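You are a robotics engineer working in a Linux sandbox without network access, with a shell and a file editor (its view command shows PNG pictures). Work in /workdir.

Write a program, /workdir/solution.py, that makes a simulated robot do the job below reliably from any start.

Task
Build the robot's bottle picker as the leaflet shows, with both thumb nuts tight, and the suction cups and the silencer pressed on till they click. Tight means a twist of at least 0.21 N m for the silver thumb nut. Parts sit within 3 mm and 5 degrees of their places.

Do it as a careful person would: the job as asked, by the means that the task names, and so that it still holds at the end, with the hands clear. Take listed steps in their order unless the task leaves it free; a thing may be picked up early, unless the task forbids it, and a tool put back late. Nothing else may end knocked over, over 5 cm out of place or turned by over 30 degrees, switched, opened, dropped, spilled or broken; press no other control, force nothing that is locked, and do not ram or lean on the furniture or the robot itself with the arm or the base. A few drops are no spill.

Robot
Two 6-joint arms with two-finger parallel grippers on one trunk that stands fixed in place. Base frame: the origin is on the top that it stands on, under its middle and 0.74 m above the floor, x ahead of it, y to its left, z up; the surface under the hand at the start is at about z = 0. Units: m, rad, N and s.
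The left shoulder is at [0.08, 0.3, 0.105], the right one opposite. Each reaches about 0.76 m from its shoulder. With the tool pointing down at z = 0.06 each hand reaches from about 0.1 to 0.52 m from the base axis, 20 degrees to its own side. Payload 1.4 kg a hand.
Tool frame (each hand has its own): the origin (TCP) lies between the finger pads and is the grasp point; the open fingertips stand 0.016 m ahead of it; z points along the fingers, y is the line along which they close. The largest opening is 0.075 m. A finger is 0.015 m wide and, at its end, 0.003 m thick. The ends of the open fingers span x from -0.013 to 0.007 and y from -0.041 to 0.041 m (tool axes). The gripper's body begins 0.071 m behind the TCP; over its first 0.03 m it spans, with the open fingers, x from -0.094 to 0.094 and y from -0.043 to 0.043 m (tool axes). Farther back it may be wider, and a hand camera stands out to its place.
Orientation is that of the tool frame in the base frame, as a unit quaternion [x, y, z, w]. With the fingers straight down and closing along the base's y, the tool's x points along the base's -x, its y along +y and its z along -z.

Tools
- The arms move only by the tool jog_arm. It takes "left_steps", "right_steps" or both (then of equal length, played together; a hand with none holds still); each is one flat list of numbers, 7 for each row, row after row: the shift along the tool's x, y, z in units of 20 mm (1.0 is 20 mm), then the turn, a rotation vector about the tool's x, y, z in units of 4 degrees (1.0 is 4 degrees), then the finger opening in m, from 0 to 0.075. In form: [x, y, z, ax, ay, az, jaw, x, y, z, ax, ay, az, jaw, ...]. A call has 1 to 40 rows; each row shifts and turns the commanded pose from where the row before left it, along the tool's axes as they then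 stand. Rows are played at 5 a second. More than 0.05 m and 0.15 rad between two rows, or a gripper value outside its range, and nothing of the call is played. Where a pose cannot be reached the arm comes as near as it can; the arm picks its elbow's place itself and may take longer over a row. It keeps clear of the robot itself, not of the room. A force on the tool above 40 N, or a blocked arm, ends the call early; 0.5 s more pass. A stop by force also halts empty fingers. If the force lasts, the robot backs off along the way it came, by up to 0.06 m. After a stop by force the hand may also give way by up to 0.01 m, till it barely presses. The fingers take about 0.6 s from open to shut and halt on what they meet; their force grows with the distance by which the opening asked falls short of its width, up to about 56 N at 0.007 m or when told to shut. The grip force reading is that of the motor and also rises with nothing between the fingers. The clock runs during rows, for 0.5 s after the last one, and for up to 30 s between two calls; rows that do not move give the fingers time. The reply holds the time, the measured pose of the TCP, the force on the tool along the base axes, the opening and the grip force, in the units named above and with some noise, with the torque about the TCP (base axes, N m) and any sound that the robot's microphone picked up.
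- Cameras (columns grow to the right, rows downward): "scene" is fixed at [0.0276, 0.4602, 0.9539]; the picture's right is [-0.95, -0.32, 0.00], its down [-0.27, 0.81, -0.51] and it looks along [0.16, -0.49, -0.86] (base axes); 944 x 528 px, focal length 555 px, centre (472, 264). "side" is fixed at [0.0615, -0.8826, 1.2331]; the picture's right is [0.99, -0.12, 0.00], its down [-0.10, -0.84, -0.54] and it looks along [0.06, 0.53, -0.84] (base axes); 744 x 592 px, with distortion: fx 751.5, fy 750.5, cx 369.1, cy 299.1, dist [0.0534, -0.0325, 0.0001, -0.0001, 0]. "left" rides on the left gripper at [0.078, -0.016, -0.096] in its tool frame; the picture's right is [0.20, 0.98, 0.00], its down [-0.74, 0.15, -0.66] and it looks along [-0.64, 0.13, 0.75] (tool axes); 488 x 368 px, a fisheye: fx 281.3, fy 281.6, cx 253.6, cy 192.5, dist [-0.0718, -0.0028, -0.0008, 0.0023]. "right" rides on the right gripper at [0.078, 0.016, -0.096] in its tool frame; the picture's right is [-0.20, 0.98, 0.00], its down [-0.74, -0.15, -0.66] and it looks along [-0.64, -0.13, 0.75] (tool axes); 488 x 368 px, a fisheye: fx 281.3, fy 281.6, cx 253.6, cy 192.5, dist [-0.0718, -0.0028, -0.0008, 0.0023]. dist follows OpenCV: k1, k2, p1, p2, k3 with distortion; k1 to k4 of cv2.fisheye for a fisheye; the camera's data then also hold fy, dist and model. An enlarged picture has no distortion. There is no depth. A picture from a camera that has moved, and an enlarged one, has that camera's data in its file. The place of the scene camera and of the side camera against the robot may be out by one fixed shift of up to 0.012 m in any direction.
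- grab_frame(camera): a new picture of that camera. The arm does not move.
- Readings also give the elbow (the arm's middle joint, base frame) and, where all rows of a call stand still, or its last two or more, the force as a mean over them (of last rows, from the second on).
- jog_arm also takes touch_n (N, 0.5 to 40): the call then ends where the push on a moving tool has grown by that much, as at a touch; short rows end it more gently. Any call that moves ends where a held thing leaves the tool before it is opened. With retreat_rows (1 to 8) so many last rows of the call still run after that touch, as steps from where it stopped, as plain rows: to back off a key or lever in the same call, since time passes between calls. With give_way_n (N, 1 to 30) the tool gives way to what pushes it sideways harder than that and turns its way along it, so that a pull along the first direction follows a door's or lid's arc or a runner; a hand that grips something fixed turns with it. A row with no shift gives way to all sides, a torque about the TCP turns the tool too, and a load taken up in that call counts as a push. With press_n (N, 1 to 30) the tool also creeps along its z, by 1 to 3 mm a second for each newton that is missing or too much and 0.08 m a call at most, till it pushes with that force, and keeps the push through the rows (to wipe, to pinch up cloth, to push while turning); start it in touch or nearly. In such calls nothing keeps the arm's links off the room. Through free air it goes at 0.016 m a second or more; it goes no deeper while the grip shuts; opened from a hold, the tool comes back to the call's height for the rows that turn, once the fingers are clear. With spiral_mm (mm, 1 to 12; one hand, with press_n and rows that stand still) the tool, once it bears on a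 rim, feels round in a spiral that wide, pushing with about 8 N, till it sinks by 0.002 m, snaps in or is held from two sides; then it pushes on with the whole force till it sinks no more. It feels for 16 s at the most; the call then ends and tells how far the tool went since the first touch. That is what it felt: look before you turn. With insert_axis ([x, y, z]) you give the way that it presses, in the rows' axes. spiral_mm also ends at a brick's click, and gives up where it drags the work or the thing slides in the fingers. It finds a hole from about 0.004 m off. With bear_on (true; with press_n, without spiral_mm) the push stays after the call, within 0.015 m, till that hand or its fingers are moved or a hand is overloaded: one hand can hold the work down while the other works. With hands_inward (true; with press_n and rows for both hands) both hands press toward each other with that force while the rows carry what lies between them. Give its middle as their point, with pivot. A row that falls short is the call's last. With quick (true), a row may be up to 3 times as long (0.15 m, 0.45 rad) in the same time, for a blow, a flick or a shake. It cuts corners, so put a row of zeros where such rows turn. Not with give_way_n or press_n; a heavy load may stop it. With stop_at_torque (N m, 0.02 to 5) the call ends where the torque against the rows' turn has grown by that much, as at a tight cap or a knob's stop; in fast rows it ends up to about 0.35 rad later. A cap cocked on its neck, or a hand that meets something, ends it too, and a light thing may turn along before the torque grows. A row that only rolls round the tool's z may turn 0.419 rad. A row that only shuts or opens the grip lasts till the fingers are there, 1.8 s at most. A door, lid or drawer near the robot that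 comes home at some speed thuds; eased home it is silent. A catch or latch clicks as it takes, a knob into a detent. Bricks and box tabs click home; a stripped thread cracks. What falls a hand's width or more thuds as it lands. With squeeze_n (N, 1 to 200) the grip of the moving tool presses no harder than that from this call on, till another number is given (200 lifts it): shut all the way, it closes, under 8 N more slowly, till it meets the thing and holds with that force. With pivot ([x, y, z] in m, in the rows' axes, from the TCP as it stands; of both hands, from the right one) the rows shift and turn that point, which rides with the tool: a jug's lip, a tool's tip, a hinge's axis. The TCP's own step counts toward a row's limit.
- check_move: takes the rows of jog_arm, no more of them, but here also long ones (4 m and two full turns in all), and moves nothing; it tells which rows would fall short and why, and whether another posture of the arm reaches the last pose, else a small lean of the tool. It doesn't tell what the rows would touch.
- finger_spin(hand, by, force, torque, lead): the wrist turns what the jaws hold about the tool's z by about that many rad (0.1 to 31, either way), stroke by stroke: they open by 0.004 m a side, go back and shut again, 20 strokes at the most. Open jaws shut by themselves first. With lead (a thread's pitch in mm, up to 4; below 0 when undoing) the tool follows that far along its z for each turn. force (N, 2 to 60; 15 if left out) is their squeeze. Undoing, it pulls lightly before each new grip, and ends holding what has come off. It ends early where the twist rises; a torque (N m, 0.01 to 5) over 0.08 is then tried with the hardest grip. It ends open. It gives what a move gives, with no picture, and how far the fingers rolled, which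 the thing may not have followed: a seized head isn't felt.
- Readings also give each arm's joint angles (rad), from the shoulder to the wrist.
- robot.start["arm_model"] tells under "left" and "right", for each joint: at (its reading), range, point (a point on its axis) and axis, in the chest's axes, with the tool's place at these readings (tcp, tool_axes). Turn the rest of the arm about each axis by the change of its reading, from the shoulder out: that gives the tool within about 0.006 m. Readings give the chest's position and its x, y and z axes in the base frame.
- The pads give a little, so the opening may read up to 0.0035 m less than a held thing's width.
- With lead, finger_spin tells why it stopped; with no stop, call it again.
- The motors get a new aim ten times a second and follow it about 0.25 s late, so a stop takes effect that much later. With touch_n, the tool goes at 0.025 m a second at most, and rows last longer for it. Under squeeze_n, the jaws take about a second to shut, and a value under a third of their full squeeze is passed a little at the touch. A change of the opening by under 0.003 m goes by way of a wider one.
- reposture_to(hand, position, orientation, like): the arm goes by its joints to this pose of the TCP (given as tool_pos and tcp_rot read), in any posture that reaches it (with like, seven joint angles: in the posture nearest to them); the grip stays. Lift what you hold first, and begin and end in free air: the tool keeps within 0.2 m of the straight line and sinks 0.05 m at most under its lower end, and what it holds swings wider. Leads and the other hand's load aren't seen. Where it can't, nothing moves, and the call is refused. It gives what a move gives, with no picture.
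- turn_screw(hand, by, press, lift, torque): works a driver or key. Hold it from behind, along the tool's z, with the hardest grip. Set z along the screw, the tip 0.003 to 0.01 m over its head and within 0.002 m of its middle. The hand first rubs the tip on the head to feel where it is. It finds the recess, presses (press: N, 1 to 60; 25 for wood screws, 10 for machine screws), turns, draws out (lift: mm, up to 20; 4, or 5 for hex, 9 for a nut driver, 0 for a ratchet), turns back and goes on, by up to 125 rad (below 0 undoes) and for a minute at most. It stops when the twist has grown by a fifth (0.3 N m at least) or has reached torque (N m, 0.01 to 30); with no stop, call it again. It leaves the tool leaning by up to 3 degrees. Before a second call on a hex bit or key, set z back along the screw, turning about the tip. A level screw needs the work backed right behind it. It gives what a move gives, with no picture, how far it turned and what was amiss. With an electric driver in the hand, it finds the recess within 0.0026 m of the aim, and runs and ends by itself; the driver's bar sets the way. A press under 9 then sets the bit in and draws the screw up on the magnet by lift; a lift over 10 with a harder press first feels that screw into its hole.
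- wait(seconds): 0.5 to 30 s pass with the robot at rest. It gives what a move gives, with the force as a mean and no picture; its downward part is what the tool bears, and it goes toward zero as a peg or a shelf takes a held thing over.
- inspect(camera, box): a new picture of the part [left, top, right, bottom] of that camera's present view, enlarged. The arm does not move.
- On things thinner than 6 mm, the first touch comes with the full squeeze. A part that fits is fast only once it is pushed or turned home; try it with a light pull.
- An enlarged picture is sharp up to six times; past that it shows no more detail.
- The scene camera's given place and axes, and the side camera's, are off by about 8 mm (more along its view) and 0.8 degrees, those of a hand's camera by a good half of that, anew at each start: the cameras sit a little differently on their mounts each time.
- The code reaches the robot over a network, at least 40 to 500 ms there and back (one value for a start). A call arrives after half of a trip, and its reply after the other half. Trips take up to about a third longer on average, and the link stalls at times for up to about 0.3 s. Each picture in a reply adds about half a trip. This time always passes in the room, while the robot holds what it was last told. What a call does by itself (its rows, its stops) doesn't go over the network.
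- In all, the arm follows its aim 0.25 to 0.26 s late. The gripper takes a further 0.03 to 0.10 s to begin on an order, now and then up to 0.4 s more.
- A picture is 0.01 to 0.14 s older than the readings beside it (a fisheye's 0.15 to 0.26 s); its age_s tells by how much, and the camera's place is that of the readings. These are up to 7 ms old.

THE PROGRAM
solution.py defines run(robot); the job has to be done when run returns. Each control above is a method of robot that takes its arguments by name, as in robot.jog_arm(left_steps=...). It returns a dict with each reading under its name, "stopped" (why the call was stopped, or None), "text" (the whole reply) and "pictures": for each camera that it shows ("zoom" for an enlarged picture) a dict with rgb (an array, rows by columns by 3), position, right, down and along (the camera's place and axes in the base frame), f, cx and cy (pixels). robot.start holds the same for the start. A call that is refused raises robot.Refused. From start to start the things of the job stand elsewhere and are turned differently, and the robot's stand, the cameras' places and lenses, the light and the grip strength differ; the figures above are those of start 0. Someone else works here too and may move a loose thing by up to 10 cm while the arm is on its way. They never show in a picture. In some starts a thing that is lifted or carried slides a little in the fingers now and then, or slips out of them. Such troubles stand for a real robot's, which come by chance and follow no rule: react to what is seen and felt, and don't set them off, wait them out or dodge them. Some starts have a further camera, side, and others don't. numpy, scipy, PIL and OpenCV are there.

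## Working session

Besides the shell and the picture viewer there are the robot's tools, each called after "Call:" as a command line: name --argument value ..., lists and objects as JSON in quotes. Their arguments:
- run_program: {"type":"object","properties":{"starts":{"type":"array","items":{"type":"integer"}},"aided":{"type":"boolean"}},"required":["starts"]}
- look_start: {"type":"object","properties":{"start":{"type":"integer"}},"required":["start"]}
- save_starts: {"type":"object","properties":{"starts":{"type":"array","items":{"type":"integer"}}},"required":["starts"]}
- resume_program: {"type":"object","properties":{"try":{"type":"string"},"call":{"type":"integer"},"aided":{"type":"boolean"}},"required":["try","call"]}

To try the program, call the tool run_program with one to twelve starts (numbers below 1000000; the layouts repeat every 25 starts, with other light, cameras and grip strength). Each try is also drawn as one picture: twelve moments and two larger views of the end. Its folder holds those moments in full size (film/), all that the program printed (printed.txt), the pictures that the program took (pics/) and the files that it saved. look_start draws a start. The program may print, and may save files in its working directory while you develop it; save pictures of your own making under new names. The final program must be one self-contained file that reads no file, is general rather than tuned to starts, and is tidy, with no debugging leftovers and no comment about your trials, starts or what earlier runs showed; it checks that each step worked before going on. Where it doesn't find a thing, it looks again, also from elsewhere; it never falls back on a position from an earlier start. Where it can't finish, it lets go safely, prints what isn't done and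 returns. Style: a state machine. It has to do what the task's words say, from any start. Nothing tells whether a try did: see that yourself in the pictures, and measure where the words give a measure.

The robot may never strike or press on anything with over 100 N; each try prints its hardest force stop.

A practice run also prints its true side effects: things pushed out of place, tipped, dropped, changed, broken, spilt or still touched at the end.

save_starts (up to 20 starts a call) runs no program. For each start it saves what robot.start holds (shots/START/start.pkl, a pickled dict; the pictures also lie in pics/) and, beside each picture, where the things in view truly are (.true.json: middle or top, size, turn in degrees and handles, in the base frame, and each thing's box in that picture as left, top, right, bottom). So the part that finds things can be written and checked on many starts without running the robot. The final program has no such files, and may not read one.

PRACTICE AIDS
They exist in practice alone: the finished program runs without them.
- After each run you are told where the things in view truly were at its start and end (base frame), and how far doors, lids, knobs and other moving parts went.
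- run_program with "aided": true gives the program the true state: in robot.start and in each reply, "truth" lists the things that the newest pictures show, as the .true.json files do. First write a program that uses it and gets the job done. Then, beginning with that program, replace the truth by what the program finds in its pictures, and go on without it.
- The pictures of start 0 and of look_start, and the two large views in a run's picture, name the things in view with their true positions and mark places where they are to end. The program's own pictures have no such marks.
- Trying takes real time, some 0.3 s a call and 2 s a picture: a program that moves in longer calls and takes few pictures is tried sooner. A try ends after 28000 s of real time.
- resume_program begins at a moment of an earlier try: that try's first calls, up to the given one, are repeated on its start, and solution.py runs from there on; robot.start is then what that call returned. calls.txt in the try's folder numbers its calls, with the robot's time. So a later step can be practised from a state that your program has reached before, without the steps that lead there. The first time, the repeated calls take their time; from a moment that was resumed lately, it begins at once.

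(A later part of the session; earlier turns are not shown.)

```bash
cd /workdir && cat src/g_job.py
```

```text
# --------------------------------------------------------------------------------- pressing and screwing

HUNT = np.array([(0, 0), (0, 0), (1.4, 0), (0, 1.4), (0, -1.4), (-1.4, 0)]) * MM
CLICK_FORCE = 22
LEAST_TWIST, GOOD_TWIST = 0.24, 0.36
THREAD_LEAD, NUT_TRAVEL = 1.25 * MM / (2 * np.pi), 7 * MM
OPEN_TO_TURN = NUT.grip.width + 0.012


def lower_into(hand, site):
    """Lowers the held part. Where it lands on the rim, it is lifted and tried a little aside. Tells whether it is in."""
    def height():
        return (hand.T @ hand.hold - site.T)[2, 3]

    centred = shift(*(site.T - hand.T @ hand.hold)[:3, 3]) @ hand.T
    for attempt, (x, y) in enumerate(HUNT):
        if attempt:
            hand.move(shift(z=site.entry + 0.003 - height()) @ hand.goal, step=0.008, rest=2)
            hand.settle(shift(x, y, site.entry + 0.003) @ centred, 0.6 * MM, 3)
        hand.feel(shift(z=(site.T - hand.goal @ hand.hold)[2, 3]) @ hand.goal, beyond=0.003, enough=site.caught)
        if hand.link.clicked or height() < site.caught:
            return True
        if height() > site.entry + 0.003:
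            break
    return False


def press_on(hand, most):
    """Presses the held part down, a little harder at a time, till it clicks.

    A light push is kept till the fingers open, so that the arm does not prise the part off again.
    """
    idle = hand.read("force")[2]
    for _ in range(14):
        if hand.link.clicked or hand.read("force")[2] - idle > most:
            break
        hand.move(shift(z=-0.002) @ hand.goal, rest=3)
        dbg("press", hand.T[2, 3] / MM, hand.read("force")[2] - idle)
    excess = (hand.T - hand.goal)[2, 3] - 0.004
    if excess > 0.001:
        hand.move(shift(z=excess) @ hand.goal, step=0.001, rest=5)


class Wrench:
    """A hand that holds a nut on its stud and turns it."""

    def __init__(self, hand, site, solids):
        self.hand, self.site, self.solids = hand, site, solids
        self.axis, self.run_down = (hand.T @ hand.hold)[:3, 3], 0.0

    def room(self, way):
        """The angle by which it can turn that way."""
        angle, T = 0.0, shift(z=0.002) @ self.hand.goal
        while abs(angle) < 3.6 and rate(self.hand, turned(T, rot_z(angle + 0.1 * way), self.axis), OPEN_TO_TURN,
                                        self.solids, 0):
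            angle += 0.1 * way
        return angle - 0.1 * way

    def turn(self, angle, sink=0.0, press=0.0, **options):
        """Turns about the stud, sinking as it goes, and by `press` more in the middle of the turn."""
        start, count = self.hand.goal, int(abs(angle) / 0.13) + 1
        return self.hand.move(*[shift(z=-sink * t - press * np.sin(np.pi * t)) @ turned(start, rot_z(angle * t), self.axis)
                                for t in np.arange(1, count + 1) / count], **options)

    def stroke(self):
        """Runs the nut down as far as the wrist goes. Tells whether it still runs free."""
        angle = self.room(-1)
        self.run_down -= angle
        return not self.turn(angle, -angle * THREAD_LEAD, 2 * MM, stop_at_torque=0.25)

    def tighten(self, torque):
        """Turns on in small steps. Tells whether the twist has stayed above the torque."""
        hand, twists = self.hand, []
        while len(twists) < 24 and self.room(-1) < 0 and sum(twists[-3:]) < 3 * torque:
            self.turn(-0.025, rest=2)
            twists.append(hand.read("ft_torque")[2])
        dbg("tighten", torque, twists)
        self.turn(rot_log(hand.T @ inverse(hand.goal))[2], rest=1)
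        return sum(twists[-3:]) >= 3 * torque

    def regrip(self):
        """Opens, turns back and shuts again. Tells whether it has the nut, with room for a stroke."""
        hand, self.axis = self.hand, self.site.T[:3, 3]
        hand.move(jaw=OPEN_TO_TURN, rest=2)
        self.turn(self.room(1))
        position = self.axis + (NUT.grip.z + NUT.grip.ahead + 0.7 * MM) * UP
        hand.settle(pose(swing(hand.T[:3, 2], -UP) @ hand.T[:3, :3], position), 1.5 * MM, 1)
        hand.move(jaw=0, rest=2)
        return abs(hand.opening - NUT.grip.width) < 5 * MM and self.room(-1) < -0.6


# ----------------------------------------------------------------------------------- the state machine

MOST_TROUBLES = 30


class Job:
    """Each state is a method that returns the name of the next state, or raises Trouble."""

    def __init__(self, robot):
        self.link, self.world = Link(robot), World()
        self.hands, self.hand, self.overview = [], None, None
        self.plan = self.part = self.site = None
        self.lost_at, self.searches, self.troubles = [], 0, 0

    def run(self, state="find_fixture"):
        while state:
            dbg("STATE", state, self.hand and self.hand.name, self.link.reading["t"])
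            snapshot(self, state)
            try:
                state = getattr(self, state)()
            except Trouble as trouble:
                print(f"{state}: {trouble}")
                dbg("TROUBLE", trouble)
                self.troubles += 1
                state = "recover" if self.troubles < MOST_TROUBLES else "finish"

    # Getting to know the cell

    def find_fixture(self):
        world, pictures = self.world, self.link.robot.start["pictures"]
        cameras = [camera for camera in ("scene", "side") if camera in pictures]
        for attempt, camera in enumerate(cameras * 3):
            view = View(pictures[camera]) if attempt < len(cameras) else self.link.picture(camera)
            fit = find_cell(view, world.landmarks)
            if fit.count > 200 and fit.support > 0.45:
                leaflet, fit = find_large(view, LEAFLET, LEAFLET_REST, 0.25)
                if fit.count > 70:
                    break
        else:
            print("The manifold bar or its leaflet is not to be seen.")
            return "finish"
        world.leaflet.put(leaflet)
        base = levelled(view.T @ inverse(view.given))
        self.overview = camera, view.T
        self.hands = left, right = [Hand(self.link, name, base) for name in ("left", "right")]
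        left.other, right.other = right, left
        world.add_robot(left.model.foot, right.model.foot)
        return "calibrate"

    def calibrate(self):
        for hand in self.hands:
            if len(hand.model.sightings) < 5:
                calibrate(self.world, self.use(hand))
        self.world.add_robot(*(hand.model.foot for hand in self.hands))
        dbg("feet", [untwist(hand.model.foot) / MM for hand in self.hands])
        return "search"

    def search(self):
        """Looks over the table, first where a part was last known, till all parts are found."""
        world, dismissed = self.world, [] if self.searches else list(self.lost_at)
        if self.searches == 2:
            world.parts = [part for part in world.parts if part not in world.loose(SMALL_PARTS)]
        places = TABLE.top(0.02, 0.03) + 0.008 * UP
        interest = np.exp(-norm((places - (self.lost_at or [0])[-1])[:, :2]) / 0.15) + 0.02
        posts = [post for hand in self.hands for post in lookouts(world, hand, places, 7 * self.searches)]
        for _ in range(min(24, len(posts))):
            if world.missing():
                k = np.argmax([interest[seen].sum() * (2 if hand is self.hand else 1) for hand, _, seen in posts])
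                hand, T, seen = posts.pop(k)
                travel(world, self.use(hand), T, jaw=0.012)
                observe(world, hand, 0.5 if self.searches else 0.8, dismissed)
                interest[seen] *= 0.1
        dbg("parts", [(p.shape.name[-4:], (p.middle / MM).astype(int).tolist()) for p in world.loose(SMALL_PARTS)])
        self.searches = self.searches + 1 if world.missing() else 0
        return "choose"

    # Deciding

    def choose(self):
        world, sites, self.plan = self.world, self.world.open_sites(), None
        for hand in self.hands:
            if hand.held:
                self.use(hand)
                self.plan = next(filter(None, (route(world, hand, hand.held, hand.hold) for route in ROUTES)), None)
                return self.plan.state if self.plan else "lay_down"
        if not sites or self.troubles >= MOST_TROUBLES:
            return "finish"
        parts = world.loose([sites[0].shape])
        if world.missing() and not (parts and self.searches):
            return "search" if self.searches < 3 else "finish"
        self.plan = next_grasp(world, self.hands, parts, self.hand)
        if not self.plan:
            for hand in self.hands:
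                hand.failed_poses = hand.failed_poses[-1:]
            self.forget(*parts)
            raise Trouble(f"no hand can take the {sites[0].shape.name} as it lies")
        dbg("grasp", self.plan.hand.name, self.plan.cost, self.plan.part.middle / MM, self.plan.hand.model.angles(self.plan.T))
        return "fetch"

    # Handling parts

    def fetch(self):
        """Looks at the chosen part from close above, and takes it if it still is as the plan has it."""
        world, (_, hand, part, T, grip) = self.world, self.plan
        travel(world, self.use(hand), shift(z=part.top + 0.03 - T[2, 3]) @ T, jaw=grip.width + OPEN_TO_TAKE)
        shape, before = part.shape, part.T
        if not look_at(world, hand, part):
            self.plan = None
            self.forget(part)
            raise Trouble(f"the {shape.name} is not where it was")
        T = followed(self.plan, before)
        part.tries += 1
        if T is None or part.shape is not shape:
            self.troubles += part.tries > 4
            return "choose"
        hand.move(*straight_up(hand, T, part.top + OVER)[-1:], step=0.015, rest=2)
        hand.resync(1)
        if hand.feel(T) > 4 * MM:
            raise Trouble(f"the fingers met something on their way down to the {shape.name}")
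        hand.settle(T, 1.2 * MM, 1)
        close_on(hand, part, part.T, grip)
        self.site = next((site for site in world.open_sites() if site.holds(part.T, site.entry - 2 * MM)), None)
        return "choose" if not self.site else "screw" if shape is NUT else "seat"

    def set_down(self):
        """Stands the held part on the table, to be taken anew."""
        T = self.carry(self.plan.T, self.plan.aim, 0.018)
        if T is not None:
            if self.hand.feel(T, beyond=0.008, touch=4) > 0.014:
                raise Trouble("something is in the way on the table")
            self.let_go(levelled(self.hand.T @ self.hand.hold))
        return "choose"

    def lay_down(self):
        """Puts the held part on a free spot, however it sits in the fingers."""
        hand, part = self.hand, self.hand.held
        self.plan = route_to_free_spot(self.world, hand, part, hand.hold)
        if not self.plan:
            raise Trouble(f"there is no room to put the {part.shape.name} down")
        travel(self.world, hand, shift(z=0.03) @ self.plan.T)
        hand.feel(self.plan.T, beyond=0.008, touch=4)
        self.troubles += 1
        self.let_go(hand.T @ hand.hold)
        return "choose"

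    def hand_over(self):
        """One hand holds the part up, the other takes it by its top."""
        world, giver, taker, part = self.world, self.hand, self.hand.other, self.hand.held
        shape, before = part.shape, giver.hold
        travel(world, giver, self.plan.T)
        measure_hold(giver, giver.look(apply(giver.T @ giver.hold, UP * shape.height / 2), 0.11))
        if norm(apply(before, shape.points) - apply(giver.hold, shape.points)).max() > 0.008:
            return "choose"
        P = giver.T @ giver.hold
        T = P @ self.plan.aim
        travel(world, taker, T @ shift(z=-STAND_OFF), jaw=shape.grip.width + 0.03)
        try:
            for search, back in ((0.025, 0.036), (0.005, 0.032)):
                align_on(taker, shape, P, search)
                taker.settle(T @ shift(z=-back), MM, 2)
            taker.move(jaw=shape.grip.width + OPEN_TO_TAKE, rest=2)
            if taker.feel(T, T[:3, 2]) > 4 * MM:
                raise Trouble("the hands met too early")
            taker.settle(T, MM, 2)
            close_on(taker, part, P, shape.grip)
        except Trouble:
            taker.move(T @ shift(z=-STAND_OFF), step=0.012)
            raise
        giver.held = None
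        giver.move(jaw=giver.opening + OPEN_TO_TAKE, rest=3)
        giver.move(giver.goal @ shift(z=-STAND_OFF), step=0.012)
        return "choose"

    # Building

    def align(self):
        """Brings the held part just over its site."""
        self.site = site = self.plan.aim
        T = self.carry(self.plan.T, site.T, site.entry + 0.013)
        if T is None:
            return "choose"
        self.hand.settle(shift(z=site.entry + 0.004) @ T, (0.9 if site.shape is KEEPER else 0.6) * MM)
        return "seat"

    def seat(self):
        """Lowers the held part into its site, and presses it on where it has to click."""
        hand, site = self.hand, self.site
        self.link.clicked = self.link.popped = False
        if not lower_into(hand, site):
            raise Trouble(f"the {site.name} does not go down")
        if site.shape is NUT:
            return "screw"
        if site.shape in (CUP, SILENCER):
            press_on(hand, CLICK_FORCE / 2 if site.fast else CLICK_FORCE)
            site.fast = self.link.clicked or site.fast and not self.link.popped
            if not site.fast:
                raise Trouble(f"the {site.name} did not click")
        self.let_go(site.T)
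        return "check"

    def screw(self):
        """Runs the nut down its stud stroke by stroke and draws it tight."""
        hand, site = self.hand, self.site
        wrench, friction, twist_wanted = Wrench(hand, site, self.world.solids()), [0.05], GOOD_TWIST
        while wrench.run_down < 2 * NUT_TRAVEL / THREAD_LEAD:
            if wrench.stroke():
                friction.append(hand.read("ft_torque")[2])
                dbg("stroke", (hand.T - site.T)[:3, 3] / MM, hand.read("force"), hand.read("ft_torque"))
            elif wrench.tighten(twist_wanted + np.median(friction)):
                site.fast = True
                break
            else:
                twist_wanted = max(LEAST_TWIST, twist_wanted - 0.03)
            if not wrench.regrip():
                break
        self.let_go(site.T)
        return "check"

    def check(self):
        """Looks whether the part that was just left sits in its site."""
        world, hand, site, part = self.world, self.hand, self.site, self.part
        for turn in (0.0, 0.7, -1.4):
            T = ease(hand, turned(hand.goal, rot_z(turn)))
            if turn and T is not None:
                with contextlib.suppress(Trouble):
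                    travel(world, hand, T)
            seen = look_at_site(world, hand, site, part)
            if seen is not None:
                part.put(seen)
                if site.holds(seen, 3 * MM):
                    break
        if part.T is site.T and not site.fast:
            self.forget(part)
            raise Trouble(f"the {site.name} is not seen in its place")
        if not site.holds(part.T, 3 * MM) or not (site.fast or site.shape in (STEM, KEEPER)):
            site.fast = False
            raise Trouble(f"the {site.name} is not home")
        part.put(site.T)
        site.part, part.state = part, "fitted"
        if self.link.popped:
            world.reopen(site)
            raise Trouble(f"the {site.name} or its neighbour was heard to come loose")
        return "choose"

    def recover(self):
        """Notes the pose at which a step went wrong, and finds out what the hands still hold."""
        world, plan, self.plan = self.world, self.plan, None
        if plan:
            self.hand.failed_poses.append(plan.T)
        for hand in self.hands:
            hand.halt()
        for hand in self.hands:
            if hand.held:
                hand.move(jaw=0, rest=3, watch=False)
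            if hand.held and hand.opening < EMPTY:
                P, self.hand = hand.T @ hand.hold, hand
                self.site = next((site for site in world.open_sites() if norm((P - site.T)[:2, 3]) < 0.015), None)
                self.let_go(self.site.T if self.site else P)
                if self.site:
                    return "check"
                self.forget(self.part)
        return "choose" if all(len(hand.model.sightings) >= 3 for hand in self.hands) else "calibrate"

    def finish(self):
        """Puts down whatever is still held, takes the hands clear and reports."""
        for self.hand in sorted(self.hands, key=lambda hand: hand is not self.hand):
            try:
                if self.hand.held:
                    self.lay_down()
                park(self.world, self.hand)
            except Trouble as trouble:
                print(f"finish: {trouble}")
        undone = [site.name for site in self.world.sites if not site.part]
        print("Not done: " + "; ".join(undone) if undone else "The bottle picker is built.")

    # Steps that several states share

    def use(self, hand):
        """Makes a hand the busy one, and takes the other out of its way."""
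        self.hand = hand
        park(self.world, hand.other)
        return hand

    def forget(self, *parts):
        """Gives up what was believed about parts, so that they are looked for."""
        for part in parts:
            if part.shape is KEEPER:
                for hand in self.hands:
                    park(self.world, hand)
                view = self.link.picture(self.overview[0])
                view.T = self.overview[1]
                part.put(max((find_large(view, KEEPER, shift(z=z) @ levelled(part.T), 0.15) for z in (0, 0.012, 0.05)),
                             key=lambda result: result[1].count)[0])
            else:
                self.world.parts.remove(part)
                self.lost_at.append(part.middle)
                self.searches = 0

    def carry(self, planned, place, height):
        """Brings the held part over a place and looks at both.

        Returns the tool pose that puts it there, or None if it has shifted so far that the plan is void.
        """
        world, hand, shape = self.world, self.hand, self.hand.held.shape
        travel(world, hand, shift(z=height) @ planned)
        middle = apply(hand.T @ hand.hold, UP * shape.height * 0.3)
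        if not measure_hold(hand, sight(world, hand) if shape is KEEPER else sight(world, hand, middle, 0.12)):
            self.lay_down()
            raise Trouble(f"the {shape.name} was not seen in the fingers")
        P = hand.T @ hand.hold
        rotation = rot_z(0 if P[0, 0] > 0 else np.pi) if shape is KEEPER else levelled(P)[:3, :3]
        T = pose(rotation, place[:3, 3]) @ inverse(hand.hold)
        change = untwist(inverse(planned) @ T)
        return T if norm(change[:3]) < 5 * DEG and norm(change[3:]) < 6 * MM else None

    def let_go(self, P):
        """Leaves the held part at pose P and lifts the fingers clear of it."""
        hand, self.part = self.hand, self.hand.held
        hand.held, self.part.state = None, "loose"
        self.part.put(P)
        hand.move(jaw=max(hand.opening + 2 * MM, self.part.shape.grip.width) + OPEN_TO_LEAVE, rest=3)
        hand.move(*straight_up(hand, hand.goal, self.part.top + OVER + 5 * MM), step=0.015, rest=2)


def run(robot):
    Job(robot).run()
```

```bash
cd /workdir && cat src/e_world.py src/f_plan.py
```

```text
# ----------------------------------------------------------------------------------- the table's state

class Part:
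    """A loose, held or fitted part and where it is believed to be."""

    def __init__(self, shape, T):
        self.shape, self.state, self.tries = shape, "loose", 0
        self.put(T)

    def put(self, T):
        self.T, self.solids = T, [solid.at(T) for solid in self.shape.solids]
        self.middle = apply(T, UP * self.shape.height / 2)
        self.upright, self.top = T[2, 2] > UPRIGHT, max(solid.high[2] for solid in self.solids)
        self.floor = self.middle[2] - self.shape.resting(T) if self.shape in SMALL_PARTS else 0.0


class Site:
    """Where a part belongs, in mm. It first meets its mate `entry` above that, and is `caught` by it lower down."""

    def __init__(self, shape, x, y, z, entry, caught):
        self.shape, self.T, self.entry, self.caught = shape, shift(x * MM, y * MM, z * MM), entry * MM, caught * MM
        self.name, self.fast, self.part = f"{shape.name} at y = {y} mm", False, None

    def holds(self, P, up_to):
        """Whether a part at pose P is in this site, no higher than `up_to` above its seat."""
        x, y, z = (P - self.T)[:3, 3]
        return np.hypot(x, y) < 3 * MM and -4 * MM < z < up_to and angle_between(P[:3, 2], UP) < 5 * DEG


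class World:
    """Everything that stands on the table, and the leaflet's steps."""

    def __init__(self):
        self.leaflet = Part(LEAFLET, LEAFLET_REST)
        self.keeper = Part(KEEPER, KEEPER_REST)
        self.parts, self.fixed, self.plates = [self.keeper, self.leaflet], FIXTURE_SOLIDS, []
        self.sites = ([Site(STEM, 0, y, 32, 13, 3.5) for y in HOLES] + [Site(KEEPER, 0, 0, 49, 37.3, 3.5)]
                      + [Site(NUT, 0, y, 57, 8.5, 8.5) for y in STUDS] + [Site(SILENCER, PORT, 0, 34.3, 10.7, 7)]
                      + [Site(CUP, 0, y, 77.3, 9, 5.5) for y in HOLES])

    def add_robot(self, left_foot, right_foot):
        """Enters the feet of the arms and the mast that stands between them."""
        feet = levelled(left_foot), levelled(right_foot)
        base = blend(*feet, 0.5) @ shift(x=-0.06)
        mast = [rod((0, 0, 0), (0, 0, 0.09), 0.054), rod((0, 0, 0.05), (-0.16, 0, 0.55), 0.035)]
        self.plates = [box((-38, 38), (-102, 102), (0, 5)).at(foot) for foot in feet]
        self.fixed = (FIXTURE_SOLIDS + self.plates + [solid.at(base) for solid in mast]
                      + [rod((0, 0, 0), (0, 0, 0.09), 0.048).at(foot) for foot in feet])

    def open_sites(self):
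        """The sites of the leaflet's present step that are still empty."""
        sites = [site for site in self.sites if not site.part]
        return [site for site in sites if site.shape is sites[0].shape]

    def reopen(self, site):
        """Has the parts in a site and in its neighbours of the same kind seated once more."""
        for other in self.sites:
            if other.part and other.shape is site.shape and norm((other.T - site.T)[:3, 3]) < 0.06:
                other.part.state, other.part = "loose", None

    def loose(self, shapes):
        return [part for part in self.parts if part.shape in shapes and part.state == "loose"]

    def missing(self):
        return [shape for shape, count in SMALL_PARTS.items() if sum(p.shape is shape for p in self.parts) < count]

    def enter(self, part):
        """Notes a small part that was seen; it takes the place of whatever was believed to be there."""
        for old in self.loose(SMALL_PARTS):
            if norm((old.middle - part.middle)[:2]) < 0.021:
                self.parts.remove(old)
        self.parts.append(part)

    @staticmethod
    def supposing(part, place, question):
        """The answer to a question if a part stood at another place."""
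        T = part.T
        part.put(place)
        answer = question()
        part.put(T)
        return answer

    def solids(self, but=None):
        return self.fixed + [solid for part in self.parts if part is not but and part.state != "held"
                             for solid in part.solids]

    def decks(self):
        """The solids on whose top a part may have come to rest."""
        return [TABLE] + FIXTURE_DECKS + self.plates + self.keeper.solids

    def landmarks(self, eye, screens=()):
        """Visible edges of what stands in a known place."""
        edges = fixture_edges(eye)
        tables = [edges[~hidden(edges[:, :3], eye, [*screens, *self.solids()])]]
        for part in self.parts:
            if part.state == "fitted" or part.T is KEEPER_REST:
                tables.append(place_edges(part.T, seen_edges(part.shape, part.T, eye, [*screens, *self.solids(part)])))
        return np.vstack(tables)


# ------------------------------------------------------------------------------------ moving and looking

HOLD_BIAS = 0.6 * MM  # a tall part in the fingers looks this much farther from the camera than it is


def ease(hand, T, margin=0.04, tool_points=None):
    """T, leaning away from the shoulder and rolled back as little as it takes to be within reach.

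    With tool points, it is also shifted till they stay clear of the robot's body.
    """
    out, away = ((T - arm.model.foot)[:3, 3] * (1, 1, 0) for arm in (hand, hand.other))
    lean = rot_exp(unit(np.cross(out, UP)) * 2 * DEG)
    for _ in range(40):
        if tool_points is not None and hand.elbow_room(T, tool_points) < SAFE_ROOM:
            T = shift(*unit(min(out, away, key=norm)) * 0.004) @ T
        elif hand.model.margin(T) > margin:
            return T
        else:
            roll = hand.model.angles(T)[5]
            T = turned(T, lean) @ pose(rot_z(np.sign(roll) * (abs(roll) > 1.85) * 2 * DEG))
    return None


def straight_up(hand, T, height):
    """Poses that lead from T up to a height, as far as they are within reach."""
    path = [ease(hand, shift(z=z) @ T, 0.0) for z in np.linspace(0, max(height - T[2, 3], 0), 5)[1:]]
    return [P for P in path if P is not None]


def sweep(hand, A, B, height, tool_points):
    """Poses from A up to a height, round the shoulder and down to B, as three legs; None if out of reach."""
    centre = hand.model.foot[:3, 3] * (1, 1, 0)

    def polar(T):
        x, y, z = T[:3, 3] - centre
        bearing = np.arctan2(y, x)
        tilt = swing(UP, rot_z(-bearing) @ -T[:3, 2])
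        level = tilt.T @ rot_z(-bearing) @ T[:3, :3] @ FINGERS_DOWN
        return np.array([bearing, np.hypot(x, y), z, *rot_log(tilt)[:2], np.arctan2(level[1, 0], level[0, 0])])

    def cartesian(p):
        return pose(rot_z(p[0]) @ rot_exp([p[3], p[4], 0]) @ rot_z(p[5]) @ FINGERS_DOWN,
                    centre + rot_z(p[0]) @ (p[1], 0, p[2]))

    def leg(*corners):
        points = [corners[0]]
        for a, b in zip(corners, corners[1:]):
            d = b - a
            count = max(norm(d[:3] * (max(a[1], b[1]), 1, 1.5)) / 0.04, norm([d[3], d[4], d[0] + d[5]]) / 0.13)
            points += list(np.linspace(a, b, int(count + 1.999))[1:])
        return [ease(hand, cartesian(point), margin, tool_points) for point in points]

    margin = min(0.04, hand.model.margin(A), hand.model.margin(B)) - 0.005
    corners = np.repeat([polar(A), polar(B)], 3, 0)
    corners[1:5, 2] = np.maximum(corners[1:5, 2], height)
    if abs(corners[0, 5] - corners[5, 5]) > 0.5:
        corners[2:4, 1] = np.maximum(corners[2:4, 1], 0.18)
    legs = leg(*corners[:2]), leg(*corners[1:5]), leg(*corners[4:])
    return None if any(T is None for poses in legs for T in poses) else legs


def travel(world, hand, goal, jaw=None, rest=2):
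    """Moves a hand, with what it holds, over everything on the table to a pose."""
    solids, points = world.solids() + hand.other.body(), gripper_points(hand.opening)
    if hand.held:
        points = np.vstack([points, apply(hand.hold, hand.held.shape.points)])
    wide = points if jaw is None else np.vstack([points, fingers_points(jaw)])
    hand.trim, T = np.eye(4), ease(hand, goal, 0.03, wide)

    def room(leg, tool_points, floor=0.0):
        skins = [hand.skin(P, tool_points) for P in leg + [blend(a, b, 0.5) for a, b in zip(leg, leg[1:])]]
        return min(min(clearance(skin, solids), skin[:, 2].min() - floor) for skin in skins)

    def give_up(reason):
        hand.failed_poses.append(goal)
        raise Trouble(f"the {hand.name} hand did not get through: {reason}")

    start, ways = hand.goal, []
    for height in np.arange(0.18 if hand.misgiving(goal) > 2 else 0.09, 0.32, 0.015):
        legs = T is not None and sweep(hand, start, T, height, wide)
        if legs:
            spare = min(room([start] + legs[0][1:], points) - min(room([start], points) - 3 * MM, 6 * MM),
                        (room(legs[1], wide, STEM.height) - 0.018) / 2.5,
                        room(legs[2], wide) - min(room([T], wide) - 3 * MM, 6 * MM))
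            ways.append((spare, legs))
            if spare >= 0:
                break
    spare, legs = max(ways, key=lambda way: way[0], default=(-1, None))
    if spare < -5 * MM:
        give_up("there is no free way")
    rise, onward = legs[0][1:], legs[1][1:] + legs[2][1:] or [T]
    if room([start], wide, STEM.height) < min(room([start], points), 0.01) and jaw is not None:
        stopped = hand.move(*rise) or hand.move(*onward, jaw=jaw, step=0.048, rest=rest)
    else:
        stopped = hand.move(*rise, *onward, jaw=jaw, step=0.048, rest=rest)
    if stopped or norm((hand.T - T)[:3, 3]) > 0.02:
        give_up(stopped or "it stayed short")
    hand.resync()


def park(world, hand):
    yaw = hand.side * 1.45
    T = tool_pose(hand.model.foot[:3, 3] * (1, 1, 0) + rot_z(yaw) @ (0.26, 0, 0.15), yaw)
    if norm((hand.T - T)[:3, 3]) > 0.04:
        travel(world, hand, T, rest=0)


def sight(world, hand, point=None, span=None):
    """Takes a picture and, where it shows enough of the fixture, fixes the hand's place by that."""
    hand.trim, model = np.eye(4), hand.model
    view, screens = hand.look(point, span), hand.solids()
    if hand.held:
        screens += [solid.at(hand.T @ hand.hold) for solid in hand.held.shape.solids]
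    guess, (turn, move) = view.T, model.doubt(hand.angles)
    fit = locate_camera(view, lambda eye: world.landmarks(eye, screens), turn + 0.003, move + MM)
    dbg("sight", hand.name, fit.count, fit.support, untwist(inverse(guess) @ view.T) / MM)
    if fit.count > 45 and fit.support > 0.6:
        model.add_sighting(hand.angles, view.T, fit.information)
        model.solve()
        hand.trim = view.T @ inverse(hand.T @ model.mount)
    else:
        view.T = guess
    keep("view", T=view.T, edges=world.landmarks(view.eye, screens))
    return view


def calibrate(world, hand):
    """Teaches the arm model: first the camera against the fingers, then the arm against the fixture."""
    model = hand.model
    for jaw in (0.06, 0.02):
        hand.move(jaw=jaw, rest=4)
        view, outline = hand.look(apply(hand.T, (0, 0, -0.01)), 0.1), finger_edges(hand.opening)
        view.T = model.first_mount
        fit = locate_camera(view, lambda eye: outline, 0.007, 0.006)
        dbg("mount", fit.count, fit.support, untwist(inverse(model.first_mount) @ view.T) / MM)
        if fit.support > 0.6:
            model.add_mount(view.T, fit.information)
    model.solve()
    marks, posts = world.landmarks(UP)[:, :3], []
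    for x, y, z, roll in itertools.product((-0.17, -0.1, -0.03), np.arange(-0.3, 0.41, 0.05), (0.12, 0.15), (-1, 0, 1)):
        T = tool_pose((x, y, z), np.arctan2(y - model.base[1, 3], x - model.base[0, 3]) + 1.1 * roll)
        if (model.margin(T) > 0.03 and not hand.misgiving(T)
                and clearance(hand.skin(T, gripper_points(0.02)), world.solids()) > 0.025):
            hand.lens.T = T @ model.mount
            pixels = hand.lens.pixels(marks)
            posts.append(((hand.lens.inside(pixels, 25) & (pixels[:, 1] < hand.lens.centre[1])).sum(), T))
    posts = [T for count, T in sorted(posts, key=lambda post: -post[0]) if count > 0.4 * max(p[0] for p in posts)]
    angles, chosen = np.array([model.angles(T) for T in posts]) * (2, 1, 1, 1, 1, 0.5), [0]
    for _ in range(5):
        chosen.append(norm(angles[:, None] - angles[chosen]).min(1).argmax())
    for k in [0] + sorted(chosen[1:], key=lambda k: angles[k, 5]):
        travel(world, hand, ease(hand, posts[k], 0.04 if model.sightings else 0.2))
        sight(world, hand)
    dbg("model", model.x / MM)
    if len(model.sightings) < 3:
        raise Trouble(f"the {hand.name} camera does not find the fixture")


def lookouts(world, hand, places, offset):
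    """Poses from which a hand can look over the table, each with the places that it sees from there."""
    solids = world.solids() + hand.other.body()
    for bearing, out, roll in itertools.product(np.arange(-80 + offset, 131, 20) * DEG * hand.side,
                                                (0.2, 0.3, 0.38), (-1.4, 0, 1.4)):
        position = hand.model.foot[:3, 3] * (1, 1, 0) + rot_z(bearing) @ (out, 0, 0.16)
        T = ease(hand, tool_pose(position, bearing + roll))
        if T is not None and not hand.misgiving(T) and clearance(hand.skin(T, gripper_points(WIDE_OPEN)), solids) > 0.025:
            lens = hand.lens
            lens.T = T @ hand.model.mount
            seen = lens.inside(lens.pixels(places), 25) & (norm(places - lens.eye) < SIGHT_RANGE - 0.03)
            seen[seen] = ~hidden(places[seen], lens.eye, solids + [FIST.at(T)])
            yield hand, T, seen


def observe(world, hand, least, dismissed):
    """Enlarges whatever stands out in a hand's view, and enters the parts among it."""
    view, screens, tried = sight(world, hand), hand.solids() + hand.other.body(), []
    while world.missing():
        solids = world.solids() + screens
        point = next((p for p in spot(view, solids, world.decks(), world.landmarks(view.eye), least)
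                      if all(norm(p - q) > 0.025 for q in tried) and sum(norm(p - q) < 0.02 for q in dismissed) < 2), None)
        if point is None:
            break
        tried.append(point)
        find = identify(hand.look(point, 0.12), point, solids, point[2] - SPOT_HEIGHT, 0.028)
        if find.shape and find.match > find.shape.least_match:
            world.enter(Part(find.shape, find.T))
        else:
            dismissed.append(point)


def measure_hold(hand, view):
    """Finds from the hand's own picture how the part sits in its fingers. Tells whether it was seen there."""
    shape, tool, screens = hand.held.shape, hand.T, hand.solids()

    def fitted(hold, turn, searches):
        T = tool @ hold
        for search in searches:
            T = locate_part(view, shape, T, (*turn, 0.003, 0.001, 0.003), screens, search, tool[:3, :3])[0]
        return match(view, shape, T, screens), T

    score, T = fitted(hand.hold, (0.004, 0.004, 0.02), [0.004])
    results = [(score + 0.03, T), fitted(hand.hold, (0.02, 0.1, 0.02), [0.004, 0])]
    if max(score for score, _ in results) < shape.least_match + 0.1:
        askew = [rot_y(tilt * DEG) for tilt in (-20, -12, -5, 0, 5, 12, 20)]
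        askew += [rot_x(a * DEG) @ rot_y(b * DEG) for a in (-20, 20) for b in (-12, 0, 12) if shape in (CUP, NUT)]
        for slid, rotation in itertools.product((0, 0.007, 0.014), askew):
            score, T = fitted(shift(*slid * -tool[2, :3]) @ pose(rotation) @ hand.hold,
                              (0.1 if shape in (CUP, NUT) else 0.02, 0.1, 0.02), [0.008, 0])
            results.append((score - 0.03, T))
    score, T = max(results, key=lambda result: result[0])
    dbg("hold", shape.name, np.array([r[0] for r in results[:2]]), score, untwist(inverse(tool) @ T @ inverse(hand.hold)) / MM)
    keep("part", T=view.T, P=T, shape=shape.name, score=score, kind="hold")
    if score > 0.7 * shape.least_match:
        hand.hold = shift(x=HOLD_BIAS * (shape in (STEM, SILENCER, CUP))) @ inverse(tool) @ T
    return score > 0.7 * shape.least_match


def look_at(world, hand, part):
    """Brings a loose part up to date with what a hand sees in its place. Tells whether a part is there."""
    solids, shape = hand.solids() + world.solids(part), part.shape
    view = sight(world, hand) if shape is KEEPER else hand.look(part.middle, 0.11)
    turn = (0.015, 0.015, 0.02) if part.upright else (0.05, 0.05, 0.1)
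    T = locate_part(view, shape, part.T, (*turn, 0.01, 0.01, 0.0025), solids, 0.01)[0]
    score = match(view, shape, T, solids, 0.2)
    dbg("track", shape.name, score, untwist(T @ inverse(part.T))[:3] / DEG, (apply(T, UP * shape.height / 2) - part.middle) / MM)
    keep("part", T=view.T, P=T, shape=shape.name, score=score, kind="track")
    if shape is not KEEPER:
        find = identify(view, part.middle, solids, part.floor, 0.02)
        if find.shape and find.match > max(score, find.shape.least_match * (0.8 if find.shape is shape else 1)):
            _, score, shape, T = find
    if score < 0.6 * shape.least_match:
        return False
    part.shape = shape
    part.put(T)
    if shape is not KEEPER:
        world.enter(part)
    return True


def look_at_site(world, hand, site, part):
    """The pose in which a hand sees the part in or on its site, or None."""
    view = sight(world, hand) if site.shape is KEEPER else sight(world, hand, part.middle, 0.12)
    solids, results = hand.solids() + world.solids(part), []
    for rise in (0, 0.6 * site.entry):
        T = locate_part(view, site.shape, shift(z=rise) @ site.T, (0.02, 0.02, 0.002, MM, MM, 0.004), solids, 0.004)[0]
        results.append((match(view, site.shape, T, solids) - 0.03 * (rise > 0), T))
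    score, T = max(results, key=lambda result: result[0])
    dbg("check", site.name, score, untwist(inverse(site.T) @ T) / MM)
    keep("part", T=view.T, P=T, shape=site.shape.name, score=score, kind="check")
    return T if score > 0.8 * site.shape.least_match else None


def align_on(hand, shape, P, search):
    """Trims a hand's pose so that it sees the part, which the other hand holds, at P."""
    middle = UP * shape.height / 2
    view, screens = hand.look(apply(P, middle), 0.07 + 2 * search), hand.solids() + hand.other.solids()
    seen = locate_part(view, shape, P, (0.02, 0.02, 0.02, 0.008, 0.008, 0.008), screens, search)[0]
    offset = shift(*(apply(P, middle) - apply(seen, middle)))
    hand.trim, view.T = offset @ hand.trim, offset @ view.T
    score = match(view, shape, offset @ seen, hand.solids() + hand.other.solids())
    dbg("offer", offset[:3, 3] / MM, score)
    keep("part", T=view.T, P=offset @ seen, shape=shape.name, score=score, kind="offer")
    if score < 0.7 * shape.least_match:
        raise Trouble(f"the {hand.name} camera does not find the {shape.name} in the other hand")


def drawn_in(hold, grip):
    """A part's pose in the tool frame after the pads have drawn it to their middle."""
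    contact = apply(hold, UP * grip.z)
    return shift(y=-contact[1]) @ turned(hold, swing(hold[:3, 2], hold[:3, 2] * (1, 0, 1)), contact)


def close_on(hand, part, P, grip):
    """Shuts a hand on a part at pose P."""
    hand.move(jaw=0, rest=3)
    dbg("shut", hand.opening / MM, hand.read("force"))
    if not -5 * MM < hand.opening - grip.width < 3 * MM:
        hand.move(jaw=grip.width + OPEN_TO_TAKE, rest=3)
        raise Trouble(f"the {hand.name} hand did not get the {part.shape.name}")
    hand.held, hand.hold, part.state = part, drawn_in(inverse(hand.T) @ P, grip), "held"
# ------------------------------------------------------------------------------------------ planning
# Costs are in rough units of risk: one is about that of setting a part down and taking it up again.

Grasp = namedtuple("Grasp", "cost hand part T grip")
Route = namedtuple("Route", "cost state T aim")
ALL_ROUND = np.arange(0, 360, 15) * DEG
LEANS = np.array([0, 15, -15, 25, -25, 35, -35]) * DEG
OPEN_TO_TAKE, OPEN_TO_LEAVE = 0.016, 0.01
OVER, STAND_OFF = 0.023, 0.06


def cheapest(options):
    return min((option for option in options if option), key=lambda option: option[0], default=None)


def rate(hand, T, opening, solids, rise, roll=0.0):
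    """The cost of working at a tool pose, together with that pose; None if it is out of reach or too tight."""
    margin, misgiving = min(hand.model.margin(T), hand.model.margin(shift(z=rise) @ T)), hand.misgiving(T)
    if margin < 0.04 or misgiving > 6.5:
        return None
    points = gripper_points(opening)
    skin = hand.skin(T, points)
    gap = min(clearance(skin, solids), skin[2 * len(FINGER_POINTS):, 2].min() - 4 * MM,
              hand.elbow_room(T, points) + 3 * MM)
    if gap < 0:
        return None
    turned_by = abs(hand.model.angles(T)[5] - roll)
    return 2 * np.exp(-gap / 0.007) + 0.5 * np.exp(-margin / 0.12) + 0.06 * turned_by + misgiving, T


def grasps(world, hand, part):
    """The ways for a hand to take a part, the best first."""
    shape, solids, options = part.shape, world.solids(part), []
    axis = part.T[:3, 1 if shape is KEEPER else 2]
    grips, yaws = [shape.grip], np.arctan2(axis[1], axis[0]) + np.array([0, np.pi])
    skews = asides = [0]
    if abs(axis[2]) > UPRIGHT:
        grips, yaws = [shape.grip if part.upright else shape.low_grip], ALL_ROUND
    elif shape is not KEEPER:
        grips, skews, asides = [shape.low_grip, shape.grip], (0, 0.4, -0.4), (0, 0.005, -0.005)
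    for grip, yaw, lean, skew, aside, shallower in itertools.product(grips, yaws, LEANS, skews, asides, (0, 0.004)):
        T, opening = tool_pose(apply(part.T, UP * grip.z), yaw + skew, lean), grip.width + OPEN_TO_TAKE
        T = T @ shift(0, aside, -min(grip.ahead + shallower, 0.012))
        T[2, 3] += max(0, part.floor - apply(T, fingers_points(opening))[:, 2].min())
        rated = rate(hand, T, opening, solids, 0.025)
        if rated:
            awkward = 2.5 * abs(lean) + 4 * abs(skew) + 250 * abs(aside) + 300 * shallower
            options.append(Grasp(rated[0] + awkward, hand, part, T, grip))
    eyes = np.array([(grasp.T @ hand.model.mount)[:3, 3] + 0.04 * UP for grasp in options])
    return sorted((grasp._replace(cost=grasp.cost + 1.5 * blind)
                   for grasp, blind in zip(options, hidden(eyes, part.middle, solids))), key=lambda grasp: grasp.cost)


def followed(grasp, before):
    """The tool pose of a grasp after its part has moved a little from a pose; None if that is too far."""
    after, k = grasp.part.T, 1 if grasp.part.shape is KEEPER else 2
    old, new = (apply(P, UP * grasp.grip.z) for P in (before, after))
    turn = np.eye(3) if abs(before[2, k]) > UPRIGHT else swing(before[:3, k] * (1, 1, 0), after[:3, k] * (1, 1, 0))
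    T = shift(*(new - old)) @ turned(grasp.T, turn, old)
    near = norm(new - old) < 0.012 and angle_between(before[:3, k], after[:3, k]) < 15 * DEG
    return T if near and grasp.hand.model.margin(T) > 0.02 else None


def placings(world, hand, part, hold, place, rise):
    """The costs and the tool poses with which a hand can put a part, held so, at a place."""
    solids, opening = world.solids(part), part.shape.grip.width + OPEN_TO_LEAVE
    yaws, roll = (0, np.pi) if part.shape is KEEPER else ALL_ROUND, 1.2 if part.shape is NUT else 0.0
    poses = [place @ pose(rot_z(yaw)) @ inverse(hold) for yaw in yaws]
    return [rated for T in poses if (rated := rate(hand, T, opening, solids, rise, roll))]


def at_hand(hand, site):
    """Whether a site is about as near to this arm as to the other, or nearer."""
    own, other = (norm((site.T - arm.model.foot)[:2, 3]) for arm in (hand, hand.other))
    return own < other + 0.03


def slant(hold):
    """The angle between the fingers and the axis of the part in them."""
    return angle_between(hold[:3, 2], -UP)


def route_to_site(world, hand, part, hold):
    """Which site to take a part to. For a nut, the wrist needs room to turn there."""
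    if slant(hold) > (6 if part.shape is NUT else 40) * DEG:
        return None
    routes = []
    for site in world.open_sites():
        options = placings(world, hand, part, hold, site.T, site.entry + 0.005)
        if part.shape is not NUT or at_hand(hand, site) or len(options) > len(ALL_ROUND) / 3:
            routes += [Route(cost - hand.side * site.T[1, 3], "align", T, site) for cost, T in options]
    return cheapest(routes)


def free_spots(world, part, hands):
    """Roomy places on the table in easy reach of all the hands, the best first."""
    spots = TABLE.top(0.02, 0.1)
    stretch = np.max([abs(norm((spots - hand.model.foot[:3, 3])[:, :2]) - 0.3) for hand in hands], 0)
    spots, stretch = spots[stretch < 0.17], stretch[stretch < 0.17]
    room = np.min([solid.distance(spots + z * UP) for solid in world.solids(part) for z in (0.002, 0.02)], 0)
    cost = 2 * np.exp(-(room - part.shape.radius) / 0.02) + (stretch / 0.2) ** 2 + 1.5 * norm(spots)
    return [shift(*spots[k]) for k in np.argsort(cost)[:25] if room[k] > part.shape.radius + 0.008]


def route_to_table(world, hand, part, hold):
    """Where to stand a part so that one of the hands can take it on to a site."""
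    if slant(hold) > 45 * DEG or part.shape is KEEPER:
        return None
    for taker in (hand, hand.other):
        if any(at_hand(taker, site) for site in world.open_sites()):
            for place in free_spots(world, part, (hand, taker)):
                rated = cheapest(placings(world, hand, part, hold, place, 0.015))
                if rated and world.supposing(part, place, lambda: best_grasp(world, taker, part, route_to_site)):
                    return Route(rated[0] + 1, "set_down", rated[1], place)
    return None


def route_to_other_hand(world, giver, part, hold):
    """Where to hold a part up so that the other hand can take it by its top."""
    taker, shape, solids = giver.other, part.shape, world.solids(part)
    if shape is KEEPER or apply(inverse(hold), UP * shape.low_grip.ahead)[2] > shape.low_grip.z + 0.008:
        return None
    fingers = gripper_points(shape.grip.width + OPEN_TO_TAKE)
    top = UP * (shape.grip.z + shape.grip.ahead + (0.15 if hold[0, 2] > 0 else 0.19) * shape.height)
    takes = [tool_pose(top, yaw + np.arctan2(hold[1, 1], hold[1, 0])) for yaw in ALL_ROUND]
    takes = [(clearance(apply(hold @ take, fingers), gripper_solids(shape.low_grip.width) + BODY_SOLIDS), take)
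             for take in takes]
    between, options = (giver.model.foot[:3, 3] + taker.model.foot[:3, 3]) / 2 * (1, 1, 0), []
    for y, z, yaw, lean in itertools.product((-0.07, 0, 0.07), (0.17, 0.24), ALL_ROUND[::2], np.arange(-45, 91, 15) * DEG):
        A = tool_pose(between + (0.19, y, z), yaw, lean)
        margin = min(giver.model.margin(A), giver.model.margin(A @ shift(z=-STAND_OFF)))
        for gap, take in takes:
            if margin > 0.1 and gap > (0.5 if giver.held else 2) * MM:
                B = A @ hold @ take
                least = min(margin, taker.model.margin(B), taker.model.margin(B @ shift(z=-STAND_OFF)))
                if least > 0.1:
                    cost = 2 + 2 * np.exp(-gap / 0.007) + np.exp(-least / 0.2) + 0.3 * max(A[2, 2], B[2, 2])
                    options.append(Route(cost + giver.misgiving(A), "hand_over", A, take))
    for route in sorted(options, key=lambda route: route.cost):
        A, B = route.T, route.T @ hold @ route.aim
        skins = [hand.skin(T @ shift(z=-back), fingers) for hand, T in ((giver, A), (taker, B)) for back in (0, STAND_OFF)]
        if (all(clearance(skin, solids) > 0.025 and skin[:, 2].min() > STEM.height + 0.02 for skin in skins)
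                and clearance(taker.skin(B, BODY_POINTS), giver.body(A)) > 0.012):
            return route
    return None


def route_to_free_spot(world, hand, part, hold):
    """Where to lay a part down, at the resting tilt nearest to how it sits in the fingers, with room round it."""
    shape = part.shape
    if shape is KEEPER:
        rated = cheapest(placings(world, hand, part, hold, KEEPER_REST, 0.02))
    else:
        held_at = np.arctan2(hold[0, 2], -hold[2, 2])
        T = tool_pose((0, 0, 0), 0, min(np.copysign([0, *shape.tilts], held_at) - held_at, key=abs))
        x, y, z = apply(T @ hold, UP * shape.height / 2)
        T = shift(-x, -y, max(shape.resting(T @ hold) - z, -apply(T, FINGER_POINTS)[:, 2].min())) @ T
        opening, solids = shape.low_grip.width + OPEN_TO_LEAVE, world.solids(part)
        rated = cheapest(rate(hand, place @ pose(rot_z(yaw)) @ T, opening, solids, 0.03, np.pi / 2)
                         for place in free_spots(world, part, [hand])[:12:2] for yaw in ALL_ROUND)
    return rated and Route(rated[0] + 3, "lay_down", rated[1], None)


ROUTES = (route_to_site, route_to_table, route_to_other_hand, route_to_free_spot)


def best_grasp(world, hand, part, route_to):
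    """The best of a hand's grasps of a part after which that kind of route is open; its cost includes the route's."""
    routes = {}
    for grasp in grasps(world, hand, part):
        hold = drawn_in(inverse(grasp.T) @ part.T, grasp.grip)
        kind = (grasp.grip, *hold[:3, 2].round(1))
        if kind not in routes:
            routes[kind] = route_to(world, hand, part, hold)
        if routes[kind] and hand.may_work_at(grasp.T, grasp.grip.width + OPEN_TO_TAKE, part.top + OVER - grasp.T[2, 3]):
            return grasp._replace(cost=grasp.cost + routes[kind].cost)
    return None


def next_grasp(world, hands, parts, busy):
    """Which of the parts to take next, and how. The hand that is busy already is favoured."""
    for route_to in ROUTES:
        options = [grasp for part in parts for hand in hands if (grasp := best_grasp(world, hand, part, route_to))]
        if options:
            return min(options, key=lambda g: g.cost - 0.4 * (g.hand is busy) - g.hand.side * g.part.middle[1])
    return None
```

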